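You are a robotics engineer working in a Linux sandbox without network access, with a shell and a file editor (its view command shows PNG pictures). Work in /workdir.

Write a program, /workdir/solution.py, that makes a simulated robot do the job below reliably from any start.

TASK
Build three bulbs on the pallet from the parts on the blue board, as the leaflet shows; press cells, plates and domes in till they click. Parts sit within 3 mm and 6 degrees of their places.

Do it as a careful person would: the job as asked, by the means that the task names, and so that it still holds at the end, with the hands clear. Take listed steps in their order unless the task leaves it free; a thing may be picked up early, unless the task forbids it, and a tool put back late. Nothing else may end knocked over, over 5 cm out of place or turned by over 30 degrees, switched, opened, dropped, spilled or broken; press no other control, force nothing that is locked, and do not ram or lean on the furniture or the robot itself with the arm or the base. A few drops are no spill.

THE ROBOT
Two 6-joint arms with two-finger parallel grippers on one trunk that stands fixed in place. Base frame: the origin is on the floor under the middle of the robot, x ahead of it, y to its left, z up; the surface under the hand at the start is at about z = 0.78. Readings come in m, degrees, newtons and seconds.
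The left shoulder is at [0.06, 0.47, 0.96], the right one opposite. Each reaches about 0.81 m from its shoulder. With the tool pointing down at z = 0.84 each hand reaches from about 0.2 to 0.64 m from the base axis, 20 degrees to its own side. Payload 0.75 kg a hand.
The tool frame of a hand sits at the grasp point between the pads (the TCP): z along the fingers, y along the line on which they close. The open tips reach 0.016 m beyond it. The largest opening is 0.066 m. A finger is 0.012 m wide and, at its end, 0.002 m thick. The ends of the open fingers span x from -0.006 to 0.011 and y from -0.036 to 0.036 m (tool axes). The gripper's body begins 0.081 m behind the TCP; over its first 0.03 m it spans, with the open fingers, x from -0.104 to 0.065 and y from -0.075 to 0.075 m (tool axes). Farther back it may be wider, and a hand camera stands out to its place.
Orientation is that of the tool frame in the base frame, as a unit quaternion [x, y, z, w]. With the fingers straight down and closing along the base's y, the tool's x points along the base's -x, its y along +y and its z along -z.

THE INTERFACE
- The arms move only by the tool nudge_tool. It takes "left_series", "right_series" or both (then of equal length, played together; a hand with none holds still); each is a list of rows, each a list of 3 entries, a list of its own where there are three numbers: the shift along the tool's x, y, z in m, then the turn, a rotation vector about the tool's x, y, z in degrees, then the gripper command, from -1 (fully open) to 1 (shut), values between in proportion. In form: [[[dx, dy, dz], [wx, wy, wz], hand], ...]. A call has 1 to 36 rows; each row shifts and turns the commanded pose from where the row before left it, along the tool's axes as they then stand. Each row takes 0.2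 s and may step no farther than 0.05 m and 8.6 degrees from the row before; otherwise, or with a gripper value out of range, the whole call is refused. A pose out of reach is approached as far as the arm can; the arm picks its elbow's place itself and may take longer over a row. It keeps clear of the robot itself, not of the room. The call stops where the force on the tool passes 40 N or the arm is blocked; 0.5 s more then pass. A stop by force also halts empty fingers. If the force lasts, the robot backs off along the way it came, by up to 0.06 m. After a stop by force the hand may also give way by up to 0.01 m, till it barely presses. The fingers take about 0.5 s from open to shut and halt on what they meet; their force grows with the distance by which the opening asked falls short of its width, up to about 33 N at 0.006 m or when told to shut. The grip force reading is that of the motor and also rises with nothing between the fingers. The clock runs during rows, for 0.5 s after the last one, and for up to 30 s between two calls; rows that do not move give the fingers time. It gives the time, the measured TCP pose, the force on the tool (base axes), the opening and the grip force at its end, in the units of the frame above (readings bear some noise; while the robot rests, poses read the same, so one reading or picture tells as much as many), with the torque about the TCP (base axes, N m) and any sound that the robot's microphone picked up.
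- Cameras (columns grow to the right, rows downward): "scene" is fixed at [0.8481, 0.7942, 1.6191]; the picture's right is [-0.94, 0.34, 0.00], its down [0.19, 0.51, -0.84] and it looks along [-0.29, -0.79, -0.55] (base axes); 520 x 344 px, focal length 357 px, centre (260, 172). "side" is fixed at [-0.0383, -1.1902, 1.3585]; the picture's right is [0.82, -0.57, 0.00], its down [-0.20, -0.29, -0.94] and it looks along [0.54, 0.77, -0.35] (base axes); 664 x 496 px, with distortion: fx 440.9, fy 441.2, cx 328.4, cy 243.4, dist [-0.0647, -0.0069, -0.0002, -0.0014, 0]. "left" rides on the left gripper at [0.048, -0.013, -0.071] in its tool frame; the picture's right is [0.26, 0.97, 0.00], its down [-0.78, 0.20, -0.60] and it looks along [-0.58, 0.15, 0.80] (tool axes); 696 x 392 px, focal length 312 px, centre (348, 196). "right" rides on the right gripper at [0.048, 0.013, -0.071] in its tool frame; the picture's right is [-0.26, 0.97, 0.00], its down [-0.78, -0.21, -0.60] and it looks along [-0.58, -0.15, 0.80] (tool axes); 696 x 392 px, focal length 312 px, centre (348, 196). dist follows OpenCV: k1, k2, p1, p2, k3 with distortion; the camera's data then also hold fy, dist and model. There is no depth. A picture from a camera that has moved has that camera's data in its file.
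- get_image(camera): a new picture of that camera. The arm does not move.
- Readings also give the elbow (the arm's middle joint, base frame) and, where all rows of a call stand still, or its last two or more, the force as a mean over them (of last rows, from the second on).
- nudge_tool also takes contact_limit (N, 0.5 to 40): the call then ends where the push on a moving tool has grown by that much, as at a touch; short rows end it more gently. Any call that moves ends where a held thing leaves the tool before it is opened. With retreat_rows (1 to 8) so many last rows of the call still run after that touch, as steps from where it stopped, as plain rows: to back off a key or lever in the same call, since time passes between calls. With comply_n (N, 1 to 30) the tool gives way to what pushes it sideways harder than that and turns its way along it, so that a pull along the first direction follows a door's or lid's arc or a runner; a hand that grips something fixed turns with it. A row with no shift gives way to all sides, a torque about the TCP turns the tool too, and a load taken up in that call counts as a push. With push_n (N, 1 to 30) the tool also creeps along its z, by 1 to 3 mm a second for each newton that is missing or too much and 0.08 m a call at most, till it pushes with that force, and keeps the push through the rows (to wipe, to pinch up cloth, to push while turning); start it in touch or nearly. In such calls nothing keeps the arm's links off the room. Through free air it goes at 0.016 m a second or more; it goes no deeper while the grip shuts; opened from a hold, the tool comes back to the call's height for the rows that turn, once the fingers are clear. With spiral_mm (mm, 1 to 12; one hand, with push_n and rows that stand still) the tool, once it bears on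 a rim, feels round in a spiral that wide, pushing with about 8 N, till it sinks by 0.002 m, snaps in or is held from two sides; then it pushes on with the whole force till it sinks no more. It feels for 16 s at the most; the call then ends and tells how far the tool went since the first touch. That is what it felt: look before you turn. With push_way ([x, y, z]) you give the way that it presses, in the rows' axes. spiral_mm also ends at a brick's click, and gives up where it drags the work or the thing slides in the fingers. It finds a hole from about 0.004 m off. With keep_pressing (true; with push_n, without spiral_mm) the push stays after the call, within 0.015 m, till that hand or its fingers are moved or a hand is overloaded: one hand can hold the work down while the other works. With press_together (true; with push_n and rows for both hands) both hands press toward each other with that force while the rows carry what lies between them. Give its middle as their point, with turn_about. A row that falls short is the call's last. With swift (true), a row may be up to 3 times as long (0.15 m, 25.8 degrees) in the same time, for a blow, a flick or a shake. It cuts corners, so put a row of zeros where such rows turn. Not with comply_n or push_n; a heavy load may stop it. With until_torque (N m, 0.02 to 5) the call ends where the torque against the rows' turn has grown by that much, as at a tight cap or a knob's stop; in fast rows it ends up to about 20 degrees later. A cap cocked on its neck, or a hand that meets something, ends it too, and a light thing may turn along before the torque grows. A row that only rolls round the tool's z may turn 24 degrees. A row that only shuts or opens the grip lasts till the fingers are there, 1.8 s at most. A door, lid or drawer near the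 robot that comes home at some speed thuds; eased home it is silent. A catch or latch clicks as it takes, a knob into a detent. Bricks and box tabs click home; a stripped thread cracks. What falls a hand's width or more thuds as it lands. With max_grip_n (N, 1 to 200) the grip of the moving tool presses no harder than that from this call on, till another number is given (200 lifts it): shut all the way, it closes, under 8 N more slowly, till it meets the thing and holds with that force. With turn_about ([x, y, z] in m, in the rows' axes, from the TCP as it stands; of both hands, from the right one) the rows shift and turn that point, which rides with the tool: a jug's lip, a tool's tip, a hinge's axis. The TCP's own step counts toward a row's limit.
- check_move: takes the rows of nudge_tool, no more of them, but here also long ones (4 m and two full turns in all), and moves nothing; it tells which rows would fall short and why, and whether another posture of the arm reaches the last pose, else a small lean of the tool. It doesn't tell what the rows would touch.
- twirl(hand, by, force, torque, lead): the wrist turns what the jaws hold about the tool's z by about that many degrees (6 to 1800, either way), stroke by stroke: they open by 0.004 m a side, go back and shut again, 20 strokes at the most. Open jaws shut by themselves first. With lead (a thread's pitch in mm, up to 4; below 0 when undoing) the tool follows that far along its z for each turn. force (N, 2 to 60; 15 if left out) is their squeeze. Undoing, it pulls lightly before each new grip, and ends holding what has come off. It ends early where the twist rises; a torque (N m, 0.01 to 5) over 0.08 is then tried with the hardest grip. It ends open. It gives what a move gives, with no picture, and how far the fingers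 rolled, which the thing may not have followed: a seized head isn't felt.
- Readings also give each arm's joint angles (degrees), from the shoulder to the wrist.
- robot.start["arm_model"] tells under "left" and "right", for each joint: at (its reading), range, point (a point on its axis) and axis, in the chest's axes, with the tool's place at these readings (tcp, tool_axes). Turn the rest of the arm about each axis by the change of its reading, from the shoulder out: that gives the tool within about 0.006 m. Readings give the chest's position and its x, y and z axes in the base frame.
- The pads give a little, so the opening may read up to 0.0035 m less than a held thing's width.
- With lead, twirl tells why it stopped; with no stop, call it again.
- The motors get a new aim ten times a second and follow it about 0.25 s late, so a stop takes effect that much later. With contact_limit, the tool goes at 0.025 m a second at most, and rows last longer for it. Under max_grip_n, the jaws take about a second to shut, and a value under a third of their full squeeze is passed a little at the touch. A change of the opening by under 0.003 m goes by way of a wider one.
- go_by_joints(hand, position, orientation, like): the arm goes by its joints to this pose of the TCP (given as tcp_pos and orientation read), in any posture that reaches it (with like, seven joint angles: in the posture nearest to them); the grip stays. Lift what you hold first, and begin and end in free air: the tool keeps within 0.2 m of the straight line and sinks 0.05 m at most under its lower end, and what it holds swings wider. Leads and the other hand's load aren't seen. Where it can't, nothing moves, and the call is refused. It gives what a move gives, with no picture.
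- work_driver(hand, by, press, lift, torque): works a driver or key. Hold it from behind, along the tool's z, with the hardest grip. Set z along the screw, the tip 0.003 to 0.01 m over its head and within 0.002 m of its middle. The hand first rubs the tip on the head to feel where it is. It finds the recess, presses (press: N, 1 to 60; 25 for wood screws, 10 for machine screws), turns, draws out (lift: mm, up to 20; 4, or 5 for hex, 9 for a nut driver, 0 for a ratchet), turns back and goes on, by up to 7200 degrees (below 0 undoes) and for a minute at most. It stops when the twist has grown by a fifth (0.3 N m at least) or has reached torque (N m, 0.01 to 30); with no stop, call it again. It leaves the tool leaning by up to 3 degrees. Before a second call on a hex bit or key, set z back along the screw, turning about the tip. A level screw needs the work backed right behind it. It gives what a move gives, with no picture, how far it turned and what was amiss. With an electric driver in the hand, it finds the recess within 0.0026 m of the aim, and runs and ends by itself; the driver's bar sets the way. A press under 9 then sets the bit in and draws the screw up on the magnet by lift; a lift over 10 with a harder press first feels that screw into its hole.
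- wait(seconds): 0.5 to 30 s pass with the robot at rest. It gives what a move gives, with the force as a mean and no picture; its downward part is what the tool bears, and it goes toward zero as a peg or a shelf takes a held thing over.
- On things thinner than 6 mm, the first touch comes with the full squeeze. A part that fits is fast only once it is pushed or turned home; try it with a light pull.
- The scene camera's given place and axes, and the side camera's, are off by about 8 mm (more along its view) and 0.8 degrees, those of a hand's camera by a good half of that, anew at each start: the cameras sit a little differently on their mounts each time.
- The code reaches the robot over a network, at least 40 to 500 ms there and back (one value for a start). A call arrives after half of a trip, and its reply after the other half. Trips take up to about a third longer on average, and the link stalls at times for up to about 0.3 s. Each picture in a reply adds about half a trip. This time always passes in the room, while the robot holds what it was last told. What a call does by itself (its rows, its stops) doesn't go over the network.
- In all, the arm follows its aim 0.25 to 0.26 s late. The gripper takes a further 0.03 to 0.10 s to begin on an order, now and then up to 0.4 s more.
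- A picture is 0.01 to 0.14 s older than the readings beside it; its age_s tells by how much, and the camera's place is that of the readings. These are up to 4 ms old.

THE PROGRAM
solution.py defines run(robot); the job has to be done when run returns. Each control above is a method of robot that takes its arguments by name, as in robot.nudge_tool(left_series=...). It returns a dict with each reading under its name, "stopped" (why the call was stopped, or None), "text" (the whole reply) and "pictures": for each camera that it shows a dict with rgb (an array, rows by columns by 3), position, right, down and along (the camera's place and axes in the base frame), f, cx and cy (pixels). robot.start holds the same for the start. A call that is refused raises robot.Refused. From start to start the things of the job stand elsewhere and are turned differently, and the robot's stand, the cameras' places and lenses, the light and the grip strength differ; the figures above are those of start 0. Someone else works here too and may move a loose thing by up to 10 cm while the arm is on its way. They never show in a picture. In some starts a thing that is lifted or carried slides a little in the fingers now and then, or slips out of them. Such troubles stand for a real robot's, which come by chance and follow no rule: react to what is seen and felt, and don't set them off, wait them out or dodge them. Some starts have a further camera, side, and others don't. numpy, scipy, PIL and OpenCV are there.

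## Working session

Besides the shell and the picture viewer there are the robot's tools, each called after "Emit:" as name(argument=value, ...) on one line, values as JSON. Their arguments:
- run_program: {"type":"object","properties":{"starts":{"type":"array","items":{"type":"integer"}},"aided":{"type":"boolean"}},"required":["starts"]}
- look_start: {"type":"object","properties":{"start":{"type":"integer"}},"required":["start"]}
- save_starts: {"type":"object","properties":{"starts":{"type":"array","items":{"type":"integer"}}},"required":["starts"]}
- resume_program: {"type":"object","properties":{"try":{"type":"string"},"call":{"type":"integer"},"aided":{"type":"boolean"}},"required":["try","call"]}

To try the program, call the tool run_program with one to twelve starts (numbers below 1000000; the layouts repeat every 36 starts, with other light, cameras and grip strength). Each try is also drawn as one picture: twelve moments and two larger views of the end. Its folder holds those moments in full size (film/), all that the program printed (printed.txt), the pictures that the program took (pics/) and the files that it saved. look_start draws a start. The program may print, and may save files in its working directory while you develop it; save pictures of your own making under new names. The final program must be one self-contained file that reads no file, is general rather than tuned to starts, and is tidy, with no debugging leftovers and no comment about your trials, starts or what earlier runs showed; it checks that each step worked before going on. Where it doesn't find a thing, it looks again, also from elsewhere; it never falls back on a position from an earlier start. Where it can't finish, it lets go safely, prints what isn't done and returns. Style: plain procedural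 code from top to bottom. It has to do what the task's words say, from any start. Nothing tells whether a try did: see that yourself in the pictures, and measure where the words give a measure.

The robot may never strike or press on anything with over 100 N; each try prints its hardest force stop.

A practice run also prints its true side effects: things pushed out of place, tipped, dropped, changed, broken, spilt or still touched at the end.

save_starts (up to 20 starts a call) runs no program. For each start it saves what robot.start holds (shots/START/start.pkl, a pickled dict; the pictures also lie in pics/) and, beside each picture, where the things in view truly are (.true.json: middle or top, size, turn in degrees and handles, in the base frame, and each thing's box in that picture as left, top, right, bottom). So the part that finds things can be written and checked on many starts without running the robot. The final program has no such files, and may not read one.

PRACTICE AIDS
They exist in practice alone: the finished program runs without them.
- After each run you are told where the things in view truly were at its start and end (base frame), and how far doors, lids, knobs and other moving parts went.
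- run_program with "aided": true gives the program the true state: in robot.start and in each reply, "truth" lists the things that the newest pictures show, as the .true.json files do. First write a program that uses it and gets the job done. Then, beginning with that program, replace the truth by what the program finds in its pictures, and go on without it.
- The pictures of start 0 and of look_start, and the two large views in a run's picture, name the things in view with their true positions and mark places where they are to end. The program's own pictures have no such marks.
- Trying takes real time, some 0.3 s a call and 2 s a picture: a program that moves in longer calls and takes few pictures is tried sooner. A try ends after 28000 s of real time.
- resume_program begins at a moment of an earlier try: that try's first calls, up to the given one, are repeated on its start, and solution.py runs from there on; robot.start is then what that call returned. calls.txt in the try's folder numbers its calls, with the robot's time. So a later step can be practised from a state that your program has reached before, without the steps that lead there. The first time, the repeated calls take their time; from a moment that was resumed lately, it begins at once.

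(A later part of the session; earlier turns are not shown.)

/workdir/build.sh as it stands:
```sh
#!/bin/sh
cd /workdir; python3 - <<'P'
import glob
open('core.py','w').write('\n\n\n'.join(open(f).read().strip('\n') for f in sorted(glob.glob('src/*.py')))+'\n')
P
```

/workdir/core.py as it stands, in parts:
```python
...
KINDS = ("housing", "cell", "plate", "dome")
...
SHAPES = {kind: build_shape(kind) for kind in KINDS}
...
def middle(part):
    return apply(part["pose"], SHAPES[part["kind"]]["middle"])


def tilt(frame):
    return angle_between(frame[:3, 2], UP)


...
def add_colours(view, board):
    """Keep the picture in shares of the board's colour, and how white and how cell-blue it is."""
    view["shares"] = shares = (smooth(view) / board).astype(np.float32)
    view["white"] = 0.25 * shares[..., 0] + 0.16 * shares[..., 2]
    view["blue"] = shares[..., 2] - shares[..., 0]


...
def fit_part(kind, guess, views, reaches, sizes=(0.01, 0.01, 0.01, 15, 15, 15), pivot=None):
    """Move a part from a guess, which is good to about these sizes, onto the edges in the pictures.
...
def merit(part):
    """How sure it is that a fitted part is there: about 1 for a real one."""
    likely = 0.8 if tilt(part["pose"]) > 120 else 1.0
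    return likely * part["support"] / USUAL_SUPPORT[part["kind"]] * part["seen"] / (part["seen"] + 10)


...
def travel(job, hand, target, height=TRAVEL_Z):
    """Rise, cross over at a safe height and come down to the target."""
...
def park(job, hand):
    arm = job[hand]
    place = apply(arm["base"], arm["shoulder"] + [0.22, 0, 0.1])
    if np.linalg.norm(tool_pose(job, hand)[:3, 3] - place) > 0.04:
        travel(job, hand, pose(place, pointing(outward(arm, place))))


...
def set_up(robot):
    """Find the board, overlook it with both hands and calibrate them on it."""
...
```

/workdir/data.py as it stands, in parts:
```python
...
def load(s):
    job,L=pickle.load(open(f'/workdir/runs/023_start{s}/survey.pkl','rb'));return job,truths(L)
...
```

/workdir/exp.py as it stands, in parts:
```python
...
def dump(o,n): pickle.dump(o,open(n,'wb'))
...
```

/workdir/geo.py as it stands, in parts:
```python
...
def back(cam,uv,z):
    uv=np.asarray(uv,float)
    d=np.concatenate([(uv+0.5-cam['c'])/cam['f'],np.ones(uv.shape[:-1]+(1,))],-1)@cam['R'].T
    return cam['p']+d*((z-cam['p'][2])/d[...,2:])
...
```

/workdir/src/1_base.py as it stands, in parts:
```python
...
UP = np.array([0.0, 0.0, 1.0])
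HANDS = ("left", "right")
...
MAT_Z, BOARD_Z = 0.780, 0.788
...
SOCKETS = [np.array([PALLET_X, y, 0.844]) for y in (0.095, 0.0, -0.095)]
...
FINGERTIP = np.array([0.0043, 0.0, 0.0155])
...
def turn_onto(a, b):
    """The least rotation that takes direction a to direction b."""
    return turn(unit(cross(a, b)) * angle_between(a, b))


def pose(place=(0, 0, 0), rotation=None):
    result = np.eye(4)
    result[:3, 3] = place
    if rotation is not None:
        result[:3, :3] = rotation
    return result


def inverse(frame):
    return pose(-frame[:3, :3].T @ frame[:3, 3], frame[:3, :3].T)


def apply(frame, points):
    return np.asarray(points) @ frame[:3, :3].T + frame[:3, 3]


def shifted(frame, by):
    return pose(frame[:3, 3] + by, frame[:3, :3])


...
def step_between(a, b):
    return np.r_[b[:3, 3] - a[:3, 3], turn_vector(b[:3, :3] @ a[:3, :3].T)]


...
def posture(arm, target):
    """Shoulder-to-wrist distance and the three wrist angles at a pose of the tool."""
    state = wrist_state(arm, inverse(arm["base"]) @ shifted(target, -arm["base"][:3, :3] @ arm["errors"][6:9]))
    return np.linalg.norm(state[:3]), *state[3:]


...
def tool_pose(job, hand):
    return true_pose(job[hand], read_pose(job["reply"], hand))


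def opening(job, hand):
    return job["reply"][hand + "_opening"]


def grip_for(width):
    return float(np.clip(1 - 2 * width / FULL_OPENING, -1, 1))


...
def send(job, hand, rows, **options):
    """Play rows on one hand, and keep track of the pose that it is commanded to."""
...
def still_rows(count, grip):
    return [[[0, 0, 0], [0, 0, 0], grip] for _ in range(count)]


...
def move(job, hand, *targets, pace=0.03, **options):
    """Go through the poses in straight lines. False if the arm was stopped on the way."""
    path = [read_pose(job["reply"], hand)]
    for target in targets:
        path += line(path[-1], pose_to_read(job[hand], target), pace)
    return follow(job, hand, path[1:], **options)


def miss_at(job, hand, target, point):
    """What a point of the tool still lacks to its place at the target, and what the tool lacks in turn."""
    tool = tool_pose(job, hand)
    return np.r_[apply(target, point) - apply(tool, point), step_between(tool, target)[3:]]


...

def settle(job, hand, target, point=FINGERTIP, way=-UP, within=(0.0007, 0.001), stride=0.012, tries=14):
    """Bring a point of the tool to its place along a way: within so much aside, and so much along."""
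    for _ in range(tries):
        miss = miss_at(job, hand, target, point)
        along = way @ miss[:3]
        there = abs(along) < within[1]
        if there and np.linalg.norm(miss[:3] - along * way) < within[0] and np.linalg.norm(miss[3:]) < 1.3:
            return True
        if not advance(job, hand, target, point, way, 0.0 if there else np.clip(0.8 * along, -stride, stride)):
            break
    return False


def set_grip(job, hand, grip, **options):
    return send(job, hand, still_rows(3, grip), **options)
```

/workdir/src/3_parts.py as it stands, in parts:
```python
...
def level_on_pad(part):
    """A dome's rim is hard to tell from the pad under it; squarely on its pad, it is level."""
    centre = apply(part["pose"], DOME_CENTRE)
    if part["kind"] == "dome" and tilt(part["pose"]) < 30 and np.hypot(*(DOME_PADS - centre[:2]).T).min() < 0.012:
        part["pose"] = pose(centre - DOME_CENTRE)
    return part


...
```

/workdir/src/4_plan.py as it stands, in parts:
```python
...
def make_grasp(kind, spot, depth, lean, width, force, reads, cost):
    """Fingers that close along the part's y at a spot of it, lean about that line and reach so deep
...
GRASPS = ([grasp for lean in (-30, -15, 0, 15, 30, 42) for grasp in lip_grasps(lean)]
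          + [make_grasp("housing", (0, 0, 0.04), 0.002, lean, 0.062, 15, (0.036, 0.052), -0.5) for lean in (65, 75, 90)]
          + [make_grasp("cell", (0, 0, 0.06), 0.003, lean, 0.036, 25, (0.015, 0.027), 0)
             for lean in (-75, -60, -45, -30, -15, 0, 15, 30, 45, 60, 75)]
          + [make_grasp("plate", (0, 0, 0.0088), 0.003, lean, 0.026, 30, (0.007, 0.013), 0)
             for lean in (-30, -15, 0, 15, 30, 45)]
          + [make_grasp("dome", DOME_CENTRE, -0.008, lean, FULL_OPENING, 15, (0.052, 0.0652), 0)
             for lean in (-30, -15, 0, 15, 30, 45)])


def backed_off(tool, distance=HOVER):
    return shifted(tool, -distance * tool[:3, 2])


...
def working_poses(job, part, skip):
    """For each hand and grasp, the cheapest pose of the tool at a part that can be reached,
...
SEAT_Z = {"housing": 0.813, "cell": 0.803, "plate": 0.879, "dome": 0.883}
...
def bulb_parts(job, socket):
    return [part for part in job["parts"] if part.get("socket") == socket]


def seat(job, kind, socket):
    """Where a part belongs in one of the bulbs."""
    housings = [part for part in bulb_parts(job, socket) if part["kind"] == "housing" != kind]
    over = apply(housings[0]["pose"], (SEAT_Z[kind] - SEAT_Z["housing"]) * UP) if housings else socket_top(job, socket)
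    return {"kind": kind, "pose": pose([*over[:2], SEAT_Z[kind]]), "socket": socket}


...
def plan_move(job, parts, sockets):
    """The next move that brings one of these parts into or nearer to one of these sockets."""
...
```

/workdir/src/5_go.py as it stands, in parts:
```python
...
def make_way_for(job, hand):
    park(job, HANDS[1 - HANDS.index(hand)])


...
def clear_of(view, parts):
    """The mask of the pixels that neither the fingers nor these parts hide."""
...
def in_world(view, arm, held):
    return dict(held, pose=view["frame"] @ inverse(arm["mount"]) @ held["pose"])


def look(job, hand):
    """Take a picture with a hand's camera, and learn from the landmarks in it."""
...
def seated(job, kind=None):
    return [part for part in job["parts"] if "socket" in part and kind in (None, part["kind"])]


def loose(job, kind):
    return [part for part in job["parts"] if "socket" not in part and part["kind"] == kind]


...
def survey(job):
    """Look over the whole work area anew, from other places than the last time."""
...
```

```bash
cd /workdir && python - <<'E'
p='/workdir/src/4_plan.py';s=open(p).read()
s=s.replace('''             for lean in (-30, -15, 0, 15, 30, 45)])
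''','''             for lean in (-30, -15, 0, 15, 30, 45)]
          + [make_grasp("press", (-0.004 * np.sign(lean), 0, 0.004 * abs(np.sin(np.radians(lean)))), 0, lean, 0, 0, (), 0)
             for lean in (-30, -15, 0, 15, 30, 42, 52)])
''')
open(p,'w').write(s)
E
cat > src/6_do.py <<'E'
# ---------------------------------------------------------------- picking up

def aligned(frame, onto):
    """The frame moved onto another's origin and axis, with as little spin as can be."""
    return pose(onto[:3, 3], turn_onto(frame[:3, 2], onto[:3, 2]) @ frame[:3, :3])


def forget(job, part):
    job["parts"] = [other for other in job["parts"] if other is not part]


def unhidden(job, view, hand):
    """The picture without what the hand's load hides."""
    held = job[hand]["held"]
    return dict(view, free=clear_of(view, [in_world(view, job[hand], held)])) if held else view


def refit(part, view):
    """Sharpen a part's pose with a new picture. False if it does not show the part there."""
    fits = [fit_part(part["kind"], part["pose"], [view], reaches, (0.004, 0.004, 0.003, 5, 5, 5))
            for reaches in ((16, 12, 8, 5, 3, 2, 2), (5, 3, 2, 2))]
    fit = max(fits, key=merit)
    if merit(fit) < 0.55:
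        return False
    views = [view] + (part.get("views", [])[:5] if np.linalg.norm(middle(fit) - middle(part)) < 0.003 else [])
    part.update(level_on_pad(fit_part(part["kind"], fit["pose"], views, (3, 2, 2), (0.002, 0.002, 0.002, 3, 3, 3))),
                views=views)
    return True


def is_holding(job, hand):
    low, high = job[hand]["held"]["grasp"]["reads"]
    return low < opening(job, hand) < high


def check_hold(job, hand, view):
    """Measure how the part sits in the fingers."""
    held = job[hand]["held"]
    guess = in_world(view, job[hand], held)["pose"]
    swing = 0.5 if held["kind"] == "dome" else 6
    fits = [fit_part(held["kind"], guess, [view], reaches, (0.003,) * 3 + (swing,) * 3, held["grasp"]["spot"])
            for reaches in ((24, 16, 10, 6, 4, 2, 2), (12, 8, 5, 3, 2, 2), (5, 3, 2, 2))]
    fit = held["fit"] = max(fits, key=merit)
    if merit(fit) > 0.4:
        held["pose"] = held["pose"] @ inverse(guess) @ fit["pose"]


def let_go(job, hand, width):
    """Open the fingers and draw them back."""
    job[hand]["held"] = None
    set_grip(job, hand, grip_for(width))
    tool = tool_pose(job, hand)
    clear = shifted(backed_off(tool, 0.01), 0.01 * UP)
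    move(job, hand, clear, shifted(backed_off(clear, 0.025), 0.015 * UP), pace=0.008)


def pick_up(job, plan):
    """Look at the part once more, grip it and lift it. True if it is then in the hand."""
    hand, grasp, part = plan["hand"], plan["grasp"], plan["part"]
    job[hand]["grip"] = grip_for(grasp["width"])
    planned = plan["pick"] @ inverse(grasp["tool"])
    if not travel(job, hand, backed_off(plan["pick"])) or not refit(part, look(job, hand)):
        forget(job, part)
        return False
    frame = aligned(planned, part["pose"])
    if np.linalg.norm(apply(frame, grasp["spot"]) - apply(planned, grasp["spot"])) > 0.008:
        return False
    tool = frame @ grasp["tool"]
    settle(job, hand, tool, way=tool[:3, 2], within=(0.001, 0.0013), tries=10)
    set_grip(job, hand, 1.0, max_grip_n=grasp["force"])
    forget(job, part)
    tool = tool_pose(job, hand)
    job[hand]["held"] = {"kind": part["kind"], "pose": inverse(tool) @ frame, "grasp": grasp}
    if is_holding(job, hand) and move(job, hand, shifted(tool, 0.04 * UP), pace=0.007) and is_holding(job, hand):
        check_hold(job, hand, look(job, hand))
        return True
    let_go(job, hand, grasp["width"])
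    return False


# ---------------------------------------------------------------- putting down

RIM_Z = SEAT_Z["housing"] + SHAPES["housing"]["height"]
# How high each part's foot is when it has just been lined up with its seat, and where it can be pressed.
LINED_UP_Z = {"housing": 0.826, "cell": 0.826, "plate": 0.888, "dome": 0.889}
PRESS_HEIGHT = {"cell": 0.073, "plate": 0.015, "dome": 0.04}


def foot_height(job, hand):
    return (tool_pose(job, hand) @ job[hand]["held"]["pose"])[2, 3]


def tool_for(job, plan, height):
    """The tool's pose at which the held part is upright over its target, its foot at this height."""
    held = job[plan["hand"]]["held"]["pose"]
    return aligned(plan["put"] @ held, pose([*plan["target"]["pose"][:2, 3], height])) @ inverse(held)


def lower(job, plan, height, within=(0.0006, 0.0015), **options):
    hand = plan["hand"]
    return settle(job, hand, tool_for(job, plan, height), job[hand]["held"]["pose"][:3, 3], within=within, **options)


def push_down(job, hand, force, **options):
    """Press straight down with this force. True if something clicks."""
    clicks = job["clicks"]
    way = (tool_pose(job, hand)[:3, :3].T @ -UP).tolist()
    send(job, hand, still_rows(8, job[hand]["grip"]), push_n=force, push_way=way, **options)
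    return job["clicks"] > clicks


def bring_over(job, plan):
    """Carry the part to just above its target, and measure both again there. False if it got lost."""
    hand, target = plan["hand"], plan["target"]
    kind, socket = target["kind"], target.get("socket")
    height = BOARD_Z if socket is None else SOCKETS[0][2] if kind == "housing" else RIM_Z
    if not travel(job, hand, tool_for(job, plan, height + 0.02)) or not is_holding(job, hand):
        return False
    view = look(job, hand)
    check_hold(job, hand, view)
    if socket is not None:
        plan["target"] = seat(job, kind, socket)
    return True


def put_in(job, plan):
    """Lower the held part into its seat; press a plate or a dome till it clicks."""
    hand, kind = plan["hand"], plan["target"]["kind"]
    lower(job, plan, LINED_UP_Z[kind])
    if kind == "housing":
        lower(job, plan, SEAT_Z[kind] + 0.001, within=(0.002, 0.0015), stride=0.008, tries=4, free=False)
    elif kind == "cell":
        lower(job, plan, 0.811 + 0.0002 * abs(plan["grasp"]["lean"]), within=(0.002, 0.0015), stride=0.008, tries=4, free=False)
    else:
        clicks = job["clicks"]
        for force in (4, 7):
            if job["clicks"] > clicks or push_down(job, hand, force):
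                break


def put_down(job, plan):
    """Put the held part at its target, let go and see where it has come to rest."""
    hand, target, grasp = plan["hand"], plan["target"], plan["grasp"]
    clicks = job["clicks"]
    if not bring_over(job, plan):
        return
    if "socket" in target:
        put_in(job, plan)
    else:
        lower(job, plan, BOARD_Z + 0.004, within=(0.002, 0.002))
        lower(job, plan, BOARD_Z - 0.0005, within=(0.003, 0.001), tries=3, free=False)
    part = dict(plan["target"], pose=aligned(tool_pose(job, hand) @ job[hand]["held"]["pose"], plan["target"]["pose"]))
    let_go(job, hand, opening(job, hand) + 0.007 if target["kind"] == "cell" else grasp["width"])
    job["parts"].append(part)
    part["home"] = job["clicks"] > clicks or target["kind"] == "housing"
    ideal = part["pose"]
    if not refit(part, look(job, hand)) and "socket" not in part:
        forget(job, part)
    miss = step_between(ideal, aligned(ideal, part["pose"]))
    part["miss"] = miss


def press_home(job, part):
    """Press on a part's top with shut fingers till it clicks."""
    bulb = bulb_parts(job, part["socket"])
    top = shifted(seat(job, part["kind"], part["socket"])["pose"], (PRESS_HEIGHT[part["kind"]] + 0.006) * UP)
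    (hand, number), (_, tool) = min(working_poses(job, {"kind": "press", "pose": top}, bulb).items(),
                                    key=lambda item: item[1][0] + GRASPS[item[0][1]]["cost"])
    make_way_for(job, hand)
    job[hand]["grip"] = 1.0
    travel(job, hand, shifted(tool, 0.025 * UP))
    settle(job, hand, tool, within=(0.0015, 0.002), tries=6)
    part["home"] = push_down(job, hand, 6) or push_down(job, hand, 11)
    move(job, hand, shifted(tool, 0.03 * UP), pace=0.01)
E
cat > src/7_run.py <<'E'
# ---------------------------------------------------------------- the job

def next_plan(job, kind):
    sockets = [socket for socket in range(3) if all(part["socket"] != socket for part in seated(job, kind))]
    return plan_move(job, loose(job, kind), sockets) if loose(job, kind) else None


def step(job):
    """Do the next thing that is to be done. False if there is none."""
    for part in seated(job):
        if not part["home"]:
            press_home(job, part)
            return part["home"]
    kind = next((kind for kind in KINDS if len(seated(job, kind)) < 3), None)
    if kind is None:
        return False
    if len(job["parts"]) < 12:
        survey(job)
    plan = next_plan(job, kind)
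    if plan is None:
        return False
    make_way_for(job, plan["hand"])
    if pick_up(job, plan):
        put_down(job, plan)
        job[plan["hand"]]["held"] = None
    return True


def run(robot):
    job = set_up(robot)
    for _ in range(30):
        if not step(job):
            break
    for hand in HANDS:
        park(job, hand)
E
sed -i 's/def settle(job, hand, target, point=FINGERTIP, way=-UP, within=(0.0007, 0.001), stride=0.012, tries=14):/def settle(job, hand, target, point=FINGERTIP, way=-UP, within=(0.0007, 0.001), stride=0.012, tries=14, free=True):/; s/np.clip(0.8 \* along, -stride, stride)):/np.clip(0.8 * along, -stride, stride), free=free):/' src/1_base.py
cat > dbg.py <<'E'
"""development harness: logs, checkpoints and truth comparison round core.py"""
import core,pickle,time,sys,os
from core import *
np.set_printoptions(precision=1,suppress=True,linewidth=170,floatmode='fixed')
NAMES={'white housing':'housing','wired cell':'cell','light plate':'plate','opal dome':'dome'}
LOG=open('log.txt','w')
def log(*a): print(*a,file=LOG,flush=True)
class Counted:
    def __init__(s,robot,n=0): s.r=robot;s.n=n;s.start=robot.start;s.truth=robot.start.get('truth');s.Refused=robot.Refused;s.pics=0;s.t=0
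    def __getattr__(s,k):
        f=getattr(s.r,k)
        def g(**a):
            r=f(**a);s.n+=1;s.t=r.get('t',s.t)
            if k=='get_image': s.truth=r.get('truth');s.pics+=1
            if r.get('stopped') or r.get('heard'): log('      call',s.n,k,{q:v for q,v in a.items() if 'series' not in q and q!='push_way'},'stopped:',r.get('stopped'),'heard:',r.get('heard'))
            return r
        return g
S={}
def truth_of(job,part):
    T=job['robot'].truth
    if not T or 'b0' not in S: return ''
    m=middle(part) if part['kind']!='cell' else apply(part['pose'],UP*.037)
    L=[t for t in T if NAMES.get(t['name'])==part['kind']]
    if not L: return 'no truth'
    t=min(L,key=lambda t:np.linalg.norm(np.array(t['centre'])-S['b0']-m))
    return 'err %s tilt %.1f/%d foot %.0f'%((m-(np.array(t['centre'])-S['b0']))*1000,tilt(part['pose']),t['tilt'],t['foot_top_z'][0]*1000)
def wrap(name):
    def deco(f):
        old=getattr(core,name)
        setattr(core,name,lambda *a,**k:f(old,*a,**k))
    return deco
def strip(o):
    if isinstance(o,dict): return {k:strip(v) for k,v in o.items() if k not in('robot','shares','white','blue','clear')} if 'rgb' not in o or 'frame' not in o else S.setdefault('vc',{}).setdefault(id(o),(o,{k:v for k,v in o.items() if k not in('shares','white','blue','clear')}))[1]
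    if isinstance(o,list): return [strip(v) for v in o]
    return o
def checkpoint(job):
    n=job['robot'].n;j=strip({k:v for k,v in job.items() if k!='reply'});j['reply']={k:v for k,v in job['reply'].items() if k!='pictures'}
    pool=S.setdefault('pool',{})
    for p in j['parts']:
        ids=[]
        for v in p.get('views',[]):
            if 'file' not in v: v['file']=os.path.abspath('view_%d_%d.pkl'%(n,len(pool)));pool[v['file']]=1;pickle.dump(v,open(v['file'],'wb'))
            ids.append(v['file'])
        p['views']=ids
    pickle.dump((j,S.get('b0')),open('ck_%d.pkl'%n,'wb'))
def load_ck(path):
    job,S['b0']=pickle.load(open(path,'rb'));cache={}
    for p in job['parts']:
        for f in p['views']:
            if f not in cache: cache[f]=v=pickle.load(open(f,'rb'));add_colours(v,job[v['hand']]['board'])
        p['views']=[cache[f] for f in p['views']]
    if S['b0'] is None: del S['b0']
    return job
@wrap('step')
def _(old,job):
    checkpoint(job);log('STEP call',job['robot'].n,'t %.0f'%job['robot'].t,'cpu %.0f'%time.process_time());S['job']=job
    return old(job)
@wrap('take_stock')
def _(old,job,views):
    old(job,views);S['job']=job
    log('stock',' | '.join('%s %s t%.0f m%.2f'%(p['kind'][0],(middle(p)[:2]*1000).round().astype(int),tilt(p['pose']),merit(p)) for p in job['parts'] if 'socket' not in p))
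@wrap('pick_up')
def _(old,job,plan):
    g=plan['grasp'];t=plan['target']
    log('  PLAN',plan['hand'],g['kind'],'w%.0f lean %d cost %.1f'%(g['width']*1000,g['lean'],plan['cost']),'from',plan['part']['pose'][:3,3]*1000,'t%.0f'%tilt(plan['part']['pose']),'to',t.get('socket',t['pose'][:3,3]*1000),'wrist',np.array(posture(job[plan['hand']],plan['pick']))*[1000,1,1,1],np.array(posture(job[plan['hand']],plan['put']))*[1000,1,1,1])
    r=old(job,plan);log('  picked',r);return r
@wrap('look')
def _(old,job,hand):
    e=tool_pose(job,hand);v=old(job,hand);S['last']=v
    log('    look pic',job['robot'].pics,'call',job['robot'].n,'marks',v.get('fit'),'shift',step_between(e,tool_pose(job,hand))[:3]*1000);return v
@wrap('refit')
def _(old,part,view,*a,**k):
    p=part['pose'];r=old(part,view,*a,**k)
    log('    refit',part['kind'],r,'merit %.2f'%(merit(part) if 'support' in part else 0),'moved',step_between(p,aligned(p,part['pose']))*[1000,1000,1000,1,1,1],'foot',part['pose'][:3,3]*1000,truth_of(S['job'],part));return r
@wrap('check_hold')
def _(old,job,hand,view):
    h=job[hand]['held'];p=in_world(view,job[hand],h)['pose'];r=old(job,hand,view);w=in_world(view,job[hand],h)
    log('    hold merit %.2f seen %d open %.1f'%(merit(h['fit']),h['fit']['seen'],opening(job,hand)*1000),'moved',step_between(p,aligned(p,w['pose']))*[1000,1000,1000,1,1,1],truth_of(job,w));return r
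@wrap('settle')
def _(old,job,hand,target,point=FINGERTIP,**k):
    n=job['robot'].n;r=old(job,hand,target,point,**k)
    log('    settle',r,job['robot'].n-n,'calls miss',miss_at(job,hand,target,point)*[1000,1000,1000,1,1,1],'z %.1f'%(apply(tool_pose(job,hand),point)[2]*1000));return r
@wrap('push_down')
def _(old,job,hand,force,**k):
    a=tool_pose(job,hand);r=old(job,hand,force,**k);h=job[hand]['held'];pt=h['pose'][:3,3] if h else FINGERTIP
    log('    push',force,k,r,'went',(apply(tool_pose(job,hand),pt)-apply(a,pt))*1000,'z %.1f'%(apply(tool_pose(job,hand),pt)[2]*1000),'F',job['reply'][hand+'_ft_force']);return r
@wrap('set_grip')
def _(old,job,hand,grip,**k):
    r=old(job,hand,grip,**k)
    if k: log('    grip %.1f'%(opening(job,hand)*1000))
    return r
def summary(job):
    print('END',' '.join('%s%d'%(k[0],sum(bool(p.get('home')) for p in seated(job,k))) for k in KINDS),'calls',job['robot'].n,'t %.0f cpu %.0f'%(job['robot'].t,time.process_time()))
def run(robot,resume=None):
    T=robot.start.get('truth')
    if T and not resume: S['b0']=np.array([t for t in T if t['name']=='blue kit board'][0]['centre'][:2]+[0])
    if resume:
        job=load_ck('/workdir/runs/%s/ck_%d.pkl'%resume);job['robot']=Counted(robot,resume[1]);S['job']=job
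        core.set_up=lambda r:job
    try: core.run(Counted(robot))
    finally:
        if 'job' in S: summary(S['job'])
E
cat > solution.py <<'E'
import sys
sys.path.insert(0,'/workdir')
import dbg
def run(robot): dbg.run(robot)
E
./build.sh; python -c "import core"
```

```text
(no output)
```

Emit:
run_program(starts=[0,9], aided=true)

```text
start 0: the program ran to its end; ended at 440 s after 267 calls; force stops 1, the hardest at 40 N; side effects: none; picture: runs/024_start0/film.png
truly, at the start (base frame, m): white housing middle [0.437, 0.06, 0.824], turned -90.0 degrees; white housing middle [0.55, 0.288, 0.816], turned -24.0 degrees; white housing middle [0.281, 0.158, 0.824], turned -33.0 degrees; wired cell middle [0.337, 0.035, 0.825], turned -16.0 degrees; light plate middle [0.273, -0.126, 0.795], turned 72.0 degrees; opal dome middle [0.437, -0.36, 0.815], turned -90.0 degrees; wired cell middle [0.285, 0.066, 0.825], turned -5.0 degrees; light plate middle [0.296, -0.277, 0.804], turned 16.0 degrees; opal dome middle [0.457, -0.531, 0.809], turned -35.0 degrees; wired cell middle [0.347, -0.08, 0.825], turned 59.0 degrees; light plate middle [0.305, -0.375, 0.804], turned 50.0 degrees; opal dome middle [0.293, -0.568, 0.8], turned 93.0 degrees; bulb pallet middle [0.433, -0.15, 0.816], turned -90.0 degrees; blue kit board middle [0.375, -0.15, 0.796], turned -90.0 degrees; bulb leaflet middle [0.612, -0.159, 0.913], turned -91.0 degrees
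truly, at the end (base frame, m): white housing middle [0.428, -0.245, 0.856], turned -163.0 degrees; white housing middle [0.433, -0.055, 0.849], turned -80.0 degrees; white housing middle [0.347, -0.153, 0.824], turned 154.0 degrees; wired cell middle [0.438, -0.15, 0.837], turned 4.0 degrees; light plate middle [0.273, -0.126, 0.795], turned 72.0 degrees; opal dome middle [0.437, -0.36, 0.815], turned -90.0 degrees; wired cell middle [0.434, -0.055, 0.84], turned 30.0 degrees; light plate middle [0.296, -0.277, 0.804], turned 16.0 degrees; opal dome middle [0.457, -0.532, 0.809], turned -35.0 degrees; wired cell middle [0.347, -0.08, 0.825], turned 59.0 degrees; light plate middle [0.305, -0.375, 0.804], turned 50.0 degrees; opal dome middle [0.293, -0.568, 0.8], turned 93.0 degrees; battery middle [0.288, -0.78, 0.793], turned -4.0 degrees; green press button middle [0.646, -0.491, 0.857], slid to -0.0 (shut 0.0, open 0.005); driver board middle [0.362, -0.782, 0.786], turned to -0.0 degrees (shut 0.0, open 170.0); driver board middle [0.309, -0.8, 0.786], turned to -0.0 degrees (shut 0.0, open 170.0)
truly, parts that move: green press button slides from 0 (shut) to 5 (open) mm: -0 at the start, -0 to -0 on the way, -0 at the end; driver board turns from 0 (shut) to 170 (open) degrees: -0 at the start, -0 to -0 on the way, -0 at the end; driver board turns from 0 (shut) to 170 (open) degrees: -0 at the start, -0 to -0 on the way, -0 at the end; driver board turns from 0 (shut) to 170 (open) degrees: -0 at the start, -0 to -0 on the way, -0 at the end; battery lead turns from 0 (shut) to 110 (open) degrees: -0 at the start, -0 to -0 on the way, -0 at the end; press ram slides from 0 (shut) to 105 (open) mm: 0 at the start, 0 to 0 on the way, 0 at the end
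END h3 c1 p0 d0 calls 267 t 440 cpu 23

start 9: the program ran to its end; ended at 1013 s after 468 calls; force stops 1, the hardest at 40 N; side effects: none; picture: runs/024_start9/film.png
truly, at the start (base frame, m): white housing middle [0.437, 0.06, 0.824], turned -90.0 degrees; white housing middle [0.431, 0.205, 0.824], turned -62.0 degrees; white housing middle [0.32, 0.135, 0.824], turned -10.0 degrees; wired cell middle [0.28, -0.122, 0.825], turned 175.0 degrees; light plate middle [0.305, -0.185, 0.804], turned -90.0 degrees; opal dome middle [0.386, -0.422, 0.808], turned 94.0 degrees; wired cell middle [0.243, 0.148, 0.817], turned -109.0 degrees; light plate middle [0.339, -0.266, 0.801], turned 88.0 degrees; opal dome middle [0.503, -0.488, 0.807], turned 157.0 degrees; wired cell middle [0.263, -0.022, 0.825], turned -27.0 degrees; light plate middle [0.274, -0.386, 0.801], turned 78.0 degrees; opal dome middle [0.371, -0.522, 0.808], turned -153.0 degrees; bulb pallet middle [0.433, -0.15, 0.816], turned -90.0 degrees; blue kit board middle [0.375, -0.15, 0.796], turned -90.0 degrees; bulb leaflet middle [0.614, -0.162, 0.913], turned -91.0 degrees
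truly, at the end (base frame, m): white housing middle [0.314, 0.334, 0.816], turned 157.0 degrees; white housing middle [0.428, -0.054, 0.856], turned -118.0 degrees; white housing middle [0.433, -0.15, 0.849], turned -110.0 degrees; wired cell middle [0.28, -0.122, 0.825], turned 175.0 degrees; light plate middle [0.305, -0.185, 0.804], turned -90.0 degrees; opal dome middle [0.386, -0.422, 0.808], turned 94.0 degrees; wired cell middle [0.243, 0.148, 0.817], turned -109.0 degrees; light plate middle [0.339, -0.266, 0.801], turned 87.0 degrees; opal dome middle [0.503, -0.488, 0.807], turned 157.0 degrees; wired cell middle [0.263, -0.022, 0.825], turned -27.0 degrees; light plate middle [0.274, -0.387, 0.801], turned 79.0 degrees; opal dome middle [0.371, -0.522, 0.808], turned -153.0 degrees; battery middle [0.288, -0.78, 0.793], turned -4.0 degrees; driver board middle [0.362, -0.782, 0.786], turned to -0.0 degrees (shut 0.0, open 170.0); driver board middle [0.309, -0.8, 0.786], turned to -0.0 degrees (shut 0.0, open 170.0); green press button middle [0.646, -0.491, 0.857], slid to -0.0 (shut 0.0, open 0.005)
truly, parts that move: green press button slides from 0 (shut) to 5 (open) mm: -0 at the start, -0 to -0 on the way, -0 at the end; driver board turns from 0 (shut) to 170 (open) degrees: -0 at the start, -0 to -0 on the way, -0 at the end; driver board turns from 0 (shut) to 170 (open) degrees: -0 at the start, -0 to -0 on the way, -0 at the end; driver board turns from 0 (shut) to 170 (open) degrees: -0 at the start, -0 to -0 on the way, -0 at the end; press ram slides from 0 (shut) to 105 (open) mm: 0 at the start, 0 to 0 on the way, 0 at the end; battery lead turns from 0 (shut) to 110 (open) degrees: -0 at the start, -0 to -0 on the way, -0 at the end;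 battery lead turns from 0 (shut) to 110 (open) degrees: 0 at the start, 0 to 0 on the way, 0 at the end
END h2 c0 p0 d0 calls 468 t 1013 cpu 122
```

```bash
cd /workdir; cut -c1-210 runs/024_start0/log.txt
```

```text
stock h [ 62 210] t0 m0.97 | h [174 438] t0 m0.92 | h [-94 308] t0 m0.92 | c [-39 185] t0 m1.10 | c [-91 216] t0 m1.09 | c [-29  69] t0 m1.00 | p [ -70 -225] t0 m1.03 | p [ -79 -127] t0 m1.01 | p [-102   24] t0
STEP call 44 t 72 cpu 9
  PLAN left housing w18 lean 30 cost 2.5 from [174.3 438.0 780.5] t0 to 0 wrist [450.1  26.4  33.5 -48.2] [548.9 -13.9  48.9  27.7]
    look pic 21 call 47 marks (0, 0) shift [ 0.0  0.0 -0.0]
    refit housing True merit 0.87 moved [-0.0  0.2  0.0 -0.1  0.0 -0.0] foot [174.2 438.2 780.5] err [-0.8  0.2  0.5] tilt 0.1/0 foot 780
    settle False 10 calls miss [ 2.7  0.0  3.2 -0.3 -0.7  0.2] z 846.3
    grip 6.0
  picked False
STEP call 60 t 105 cpu 10
    look pic 22 call 63 marks (61, 66) shift [-0.2 -0.3 -0.0]
    look pic 23 call 65 marks (105, 113) shift [-0.0  0.2 -0.0]
    look pic 24 call 67 marks (139, 157) shift [ 0.0 -0.1 -0.0]
    look pic 25 call 69 marks (264, 300) shift [ 0.1  0.0 -0.0]
    look pic 26 call 71 marks (376, 431) shift [ 0.1 -0.0  0.0]
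    look pic 27 call 73 marks (248, 319) shift [-0.3 -0.1 -0.0]
    look pic 28 call 75 marks (312, 353) shift [-0.2 -0.1 -0.0]
    look pic 29 call 79 marks (62, 64) shift [ 0.0 -0.0 -0.0]
    look pic 30 call 81 marks (67, 75) shift [-0.1  0.1  0.0]
    look pic 31 call 83 marks (48, 50) shift [ 0.1 -0.0 -0.0]
    look pic 32 call 85 marks (152, 164) shift [ 0.0 -0.0 -0.0]
    look pic 33 call 87 marks (188, 220) shift [-0.1 -0.2  0.0]
    look pic 34 call 89 marks (343, 417) shift [ 0.1 -0.1  0.0]
    look pic 35 call 91 marks (393, 451) shift [-0.0 -0.0 -0.0]
    look pic 36 call 93 marks (381, 426) shift [ 0.0  0.1 -0.0]
    look pic 37 call 95 marks (325, 388) shift [-0.2 -0.0  0.0]
    look pic 38 call 97 marks (151, 176) shift [0.1 0.1 0.0]
    look pic 39 call 99 marks (354, 420) shift [ 0.2  0.0 -0.0]
stock h [ 62 210] t0 m0.95 | h [172 438] t0 m0.94 | h [-94 308] t0 m0.93 | c [-39 185] t0 m1.16 | c [-29  69] t0 m1.11 | c [-91 216] t0 m1.07 | p [ -70 -225] t1 m1.03 | p [ -79 -127] t0 m1.01 | p [-102   24] t1
  PLAN left housing w18 lean 30 cost 2.5 from [172.3 437.9 780.8] t0 to 0 wrist [448.4  26.4  33.5 -48.3] [548.5 -13.9  48.9  27.8]
    look pic 40 call 102 marks (0, 0) shift [ 0.0 -0.0 -0.0]
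    refit housing True merit 0.92 moved [ 0.5  0.2 -0.4  0.0 -0.1 -0.0] foot [172.8 438.1 780.5] err [-0.3  0.0  0.4] tilt 0.2/0 foot 780
    settle True 9 calls miss [ 0.3 -0.0  0.4 -0.1 -0.4 -0.3] z 849.0
    grip 1.8
    look pic 41 call 114 marks (0, 0) shift [ 0.0  0.0 -0.0]
    hold merit 0.73 seen 150 open 1.8 moved [ 0.3 -4.7 -2.1 -4.2 -1.3 -0.0] err [ 0.1  0.2 -0.5] tilt 4.0/4 foot 813
  picked True
    look pic 42 call 116 marks (128, 150) shift [-0.1  0.4 -0.0]
    hold merit 0.48 seen 149 open 1.8 moved [-0.9  0.3  0.0  0.4  0.6  0.0] err [-0.1  0.3  0.0] tilt 1.3/1 foot 867
    settle False 14 calls miss [-2.0 -0.8 -2.3 -0.2 -0.4 -0.3] z 828.3
    settle True 3 calls miss [ 1.2  1.0 -0.4 -0.2 -0.5 -0.1] z 814.4
    look pic 43 call 136 marks (163, 189) shift [-0.0 -0.1 -0.1]
    refit housing True merit 0.89 moved [ 0.4 -0.2  0.4 -0.6 -0.4  0.0] foot [ 58.4  94.8 813.4] err [0.2 0.2 0.4] tilt 0.7/0 foot 813
STEP call 136 t 228 cpu 16
  PLAN right housing w18 lean 42 cost 3.2 from [-94.1 308.1 788.7] t0 to 1 wrist [531.1 -35.0  34.5  52.8] [450.7  51.3  51.5 -96.6]
    look pic 44 call 139 marks (46, 62) shift [-0.2 -0.4 -0.2]
    refit housing True merit 0.93 moved [ 0.0  0.1  0.0  0.1 -0.1 -0.0] foot [-94.0 308.3 788.7] err [0.0 0.1 0.7] tilt 0.2/0 foot 788
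    settle True 5 calls miss [ 0.1 -0.6 -0.0  0.5  0.1  0.6] z 858.1
    grip 1.8
    look pic 45 call 147 marks (43, 46) shift [-0.1  0.1  0.0]
    hold merit 0.15 seen 132 open 1.5 moved [0.0 0.0 0.0 0.0 0.0 0.0] err [-5.5  6.5  6.2] tilt 0.3/13 foot 811
  picked True
    look pic 46 call 149 marks (25, 36) shift [-0.3  0.1  0.0]
    hold merit 0.09 seen 131 open 1.5 moved [0.0 0.0 0.0 0.0 0.0 0.0] err [-7.9  0.5  6.4] tilt 0.7/15 foot 852
      call 157 nudge_tool {} stopped: stopped in row 5 (right hand): the force on the tool passed its limit at 40 N (the readings are from after the stop); the commanded pose is now the measured one heard: None
    settle False 8 calls miss [-11.8  -3.8 -17.6  -3.0   1.8  -0.0] z 843.6
    settle False 4 calls miss [ -4.0  -6.8 -31.2  -3.7  -0.2  -0.4] z 845.2
    look pic 47 call 164 marks (79, 88) shift [ 0.2  0.1 -0.0]
    refit housing False merit 0.00 moved [0.0 0.0 0.0 0.0 0.0 0.0] foot [ 58.0   0.0 813.0] err [86.0  3.0 25.0] tilt 0.0/180 foot 788
STEP call 164 t 279 cpu 18
  PLAN right housing w18 lean 30 cost 2.8 from [ 62.2 210.2 788.3] t0 to 2 wrist [552.1   1.9  44.3  -3.8] [388.9 -34.2  38.4  68.1]
    look pic 48 call 166 marks (41, 45) shift [ 0.2 -0.2 -0.0]
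    refit housing True merit 0.93 moved [ 0.2  0.0  0.1  0.1 -0.1  0.0] foot [ 62.4 210.2 788.4] err [0.3 0.1 0.3] tilt 0.3/0 foot 788
    settle True 4 calls miss [-0.0  1.0  0.1  0.3 -0.3  0.2] z 857.2
    grip 2.1
    look pic 49 call 173 marks (43, 46) shift [-0.0 -0.1 -0.0]
    hold merit 0.13 seen 157 open 1.8 moved [0.0 0.0 0.0 0.0 0.0 0.0] err [ 6.7 -1.7  4.9] tilt 0.9/9 foot 814
  picked True
    look pic 50 call 175 marks (30, 43) shift [ 0.2  0.2 -0.0]
    hold merit 0.09 seen 171 open 1.8 moved [0.0 0.0 0.0 0.0 0.0 0.0] err [ 2.5 -7.3  5.5] tilt 0.6/11 foot 855
    settle False 14 calls miss [ 0.2 -0.4 -0.3 -0.5  0.3 -0.5] z 826.3
    settle False 4 calls miss [-2.8 -4.5 -5.0 -0.9  1.1 -0.9] z 819.0
    look pic 51 call 196 marks (32, 37) shift [ 0.0 -0.1  0.0]
    refit housing False merit 0.00 moved [0.0 0.0 0.0 0.0 0.0 0.0] foot [ 58.0 -95.0 813.0] err [ 5.0 -0.0 -7.1] tilt 0.0/12 foot 812
STEP call 196 t 326 cpu 19
  PLAN right cell w36 lean 30 cost 1.6 from [-91.0 216.2 790.1] t0 to 0 wrist [517.5 -29.8  50.5  66.4] [470.7  12.4  34.7 -22.6]
    look pic 52 call 198 marks (124, 158) shift [-0.0  0.1 -0.1]
    refit cell True merit 1.15 moved [ 1.4  0.5 -2.9 -0.8  1.3  0.0] foot [-89.7 216.6 787.2] err [ 1.2  1.0 -0.8] tilt 1.6/0 foot 788
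    settle True 7 calls miss [-0.0 -0.1  0.8 -0.2  0.1 -0.4] z 843.7
    grip 20.1
    look pic 53 call 208 marks (88, 118) shift [-0.1 -0.0 -0.0]
    hold merit 0.96 seen 89 open 20.1 moved [-0.1 -0.0  1.4 -0.9 -0.0  0.0] err [ 1.1  0.4 -0.2] tilt 1.8/1 foot 828
  picked True
    look pic 54 call 210 marks (71, 75) shift [0.0 0.1 0.0]
    hold merit 1.06 seen 89 open 19.5 moved [ 0.3  0.3 -0.4 -0.6  0.1 -0.0] err [ 0.3  1.5 -0.6] tilt 0.3/2 foot 911
    settle True 9 calls miss [ 0.2  0.4  0.8 -0.2 -0.3  0.1] z 825.2
    settle False 4 calls miss [-2.2 -3.4 -6.0 -0.7  0.5  0.0] z 823.0
    look pic 55 call 226 marks (67, 71) shift [-0.1  0.2  0.0]
    refit cell True merit 0.80 moved [ 3.7  3.9 -1.3  0.3 -1.9 -0.0] foot [ 62.2  98.6 801.7] err [ 2.0  2.4 -2.3] tilt 1.9/0 foot 805
STEP call 226 t 370 cpu 21
    settle False 6 calls miss [ 1.8 -0.6 -1.0  0.2 -0.4 -0.1] z 884.0
    push 6 {} False went [ 4.8  6.2 -4.0] z 880.0 F [0.3, 1.4, 2.4]
      call 235 nudge_tool {'push_n': 11} stopped: None heard: snap
    push 11 {} True went [ 1.9  2.1 -1.7] z 878.4 F [-2.9, -2.8, 12.2]
STEP call 236 t 386 cpu 21
  PLAN right cell w36 lean 30 cost 1.7 from [-39.1 185.1 790.5] t0 to 1 wrist [518.6 -30.8  53.1  70.7] [415.4 -28.3  34.5  52.8]
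    look pic 56 call 238 marks (98, 129) shift [ 0.3  0.0 -0.0]
    refit cell True merit 1.12 moved [ 0.2  0.0 -0.5  0.1 -0.0 -0.0] foot [-39.0 185.1 790.1] err [-0.9  0.1  2.1] tilt 0.1/0 foot 788
    settle True 5 calls miss [ 0.2 -0.2 -1.3  0.3 -0.3  0.3] z 848.7
    grip 16.8
    look pic 57 call 246 marks (77, 107) shift [-0.1  0.1 -0.0]
    hold merit 1.15 seen 93 open 16.8 moved [ 3.1  1.1 -1.1 -1.0  2.4 -0.0] err [0.3 0.9 0.6] tilt 2.9/1 foot 827
  picked True
    look pic 58 call 248 marks (0, 0) shift [-0.0 -0.0  0.0]
    hold merit 1.13 seen 93 open 16.8 moved [ 0.4  0.2 -0.7  0.1  0.7  0.0] err [ 1.5  1.1 -0.6] tilt 0.3/3 foot 908
    settle True 8 calls miss [-0.2 -0.2 -1.2 -0.2 -0.1  0.1] z 827.2
    settle True 1 calls miss [ 0.5  0.1 -0.4 -0.1 -0.1 -0.6] z 817.4
    look pic 59 call 260 marks (32, 41) shift [ 0.0 -0.0  0.0]
    refit cell True merit 0.67 moved [ 8.2  1.8 -3.9 -0.6  2.2  0.0] foot [ 66.2   1.8 799.1] err [ 4.6  1.3 -0.9] tilt 2.3/12 foot 798
STEP call 260 t 422 cpu 23
    settle True 2 calls miss [ 0.2 -1.0 -1.9 -0.2 -0.1 -0.3] z 883.9
    push 6 {} False went [  1.5  -0.8 -16.8] z 867.1 F [-2.2, 0.5, 10.5]
    push 11 {} False went [-0.1  0.3 -0.1] z 867.0 F [-1.8, 0.1, 12.5]
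```

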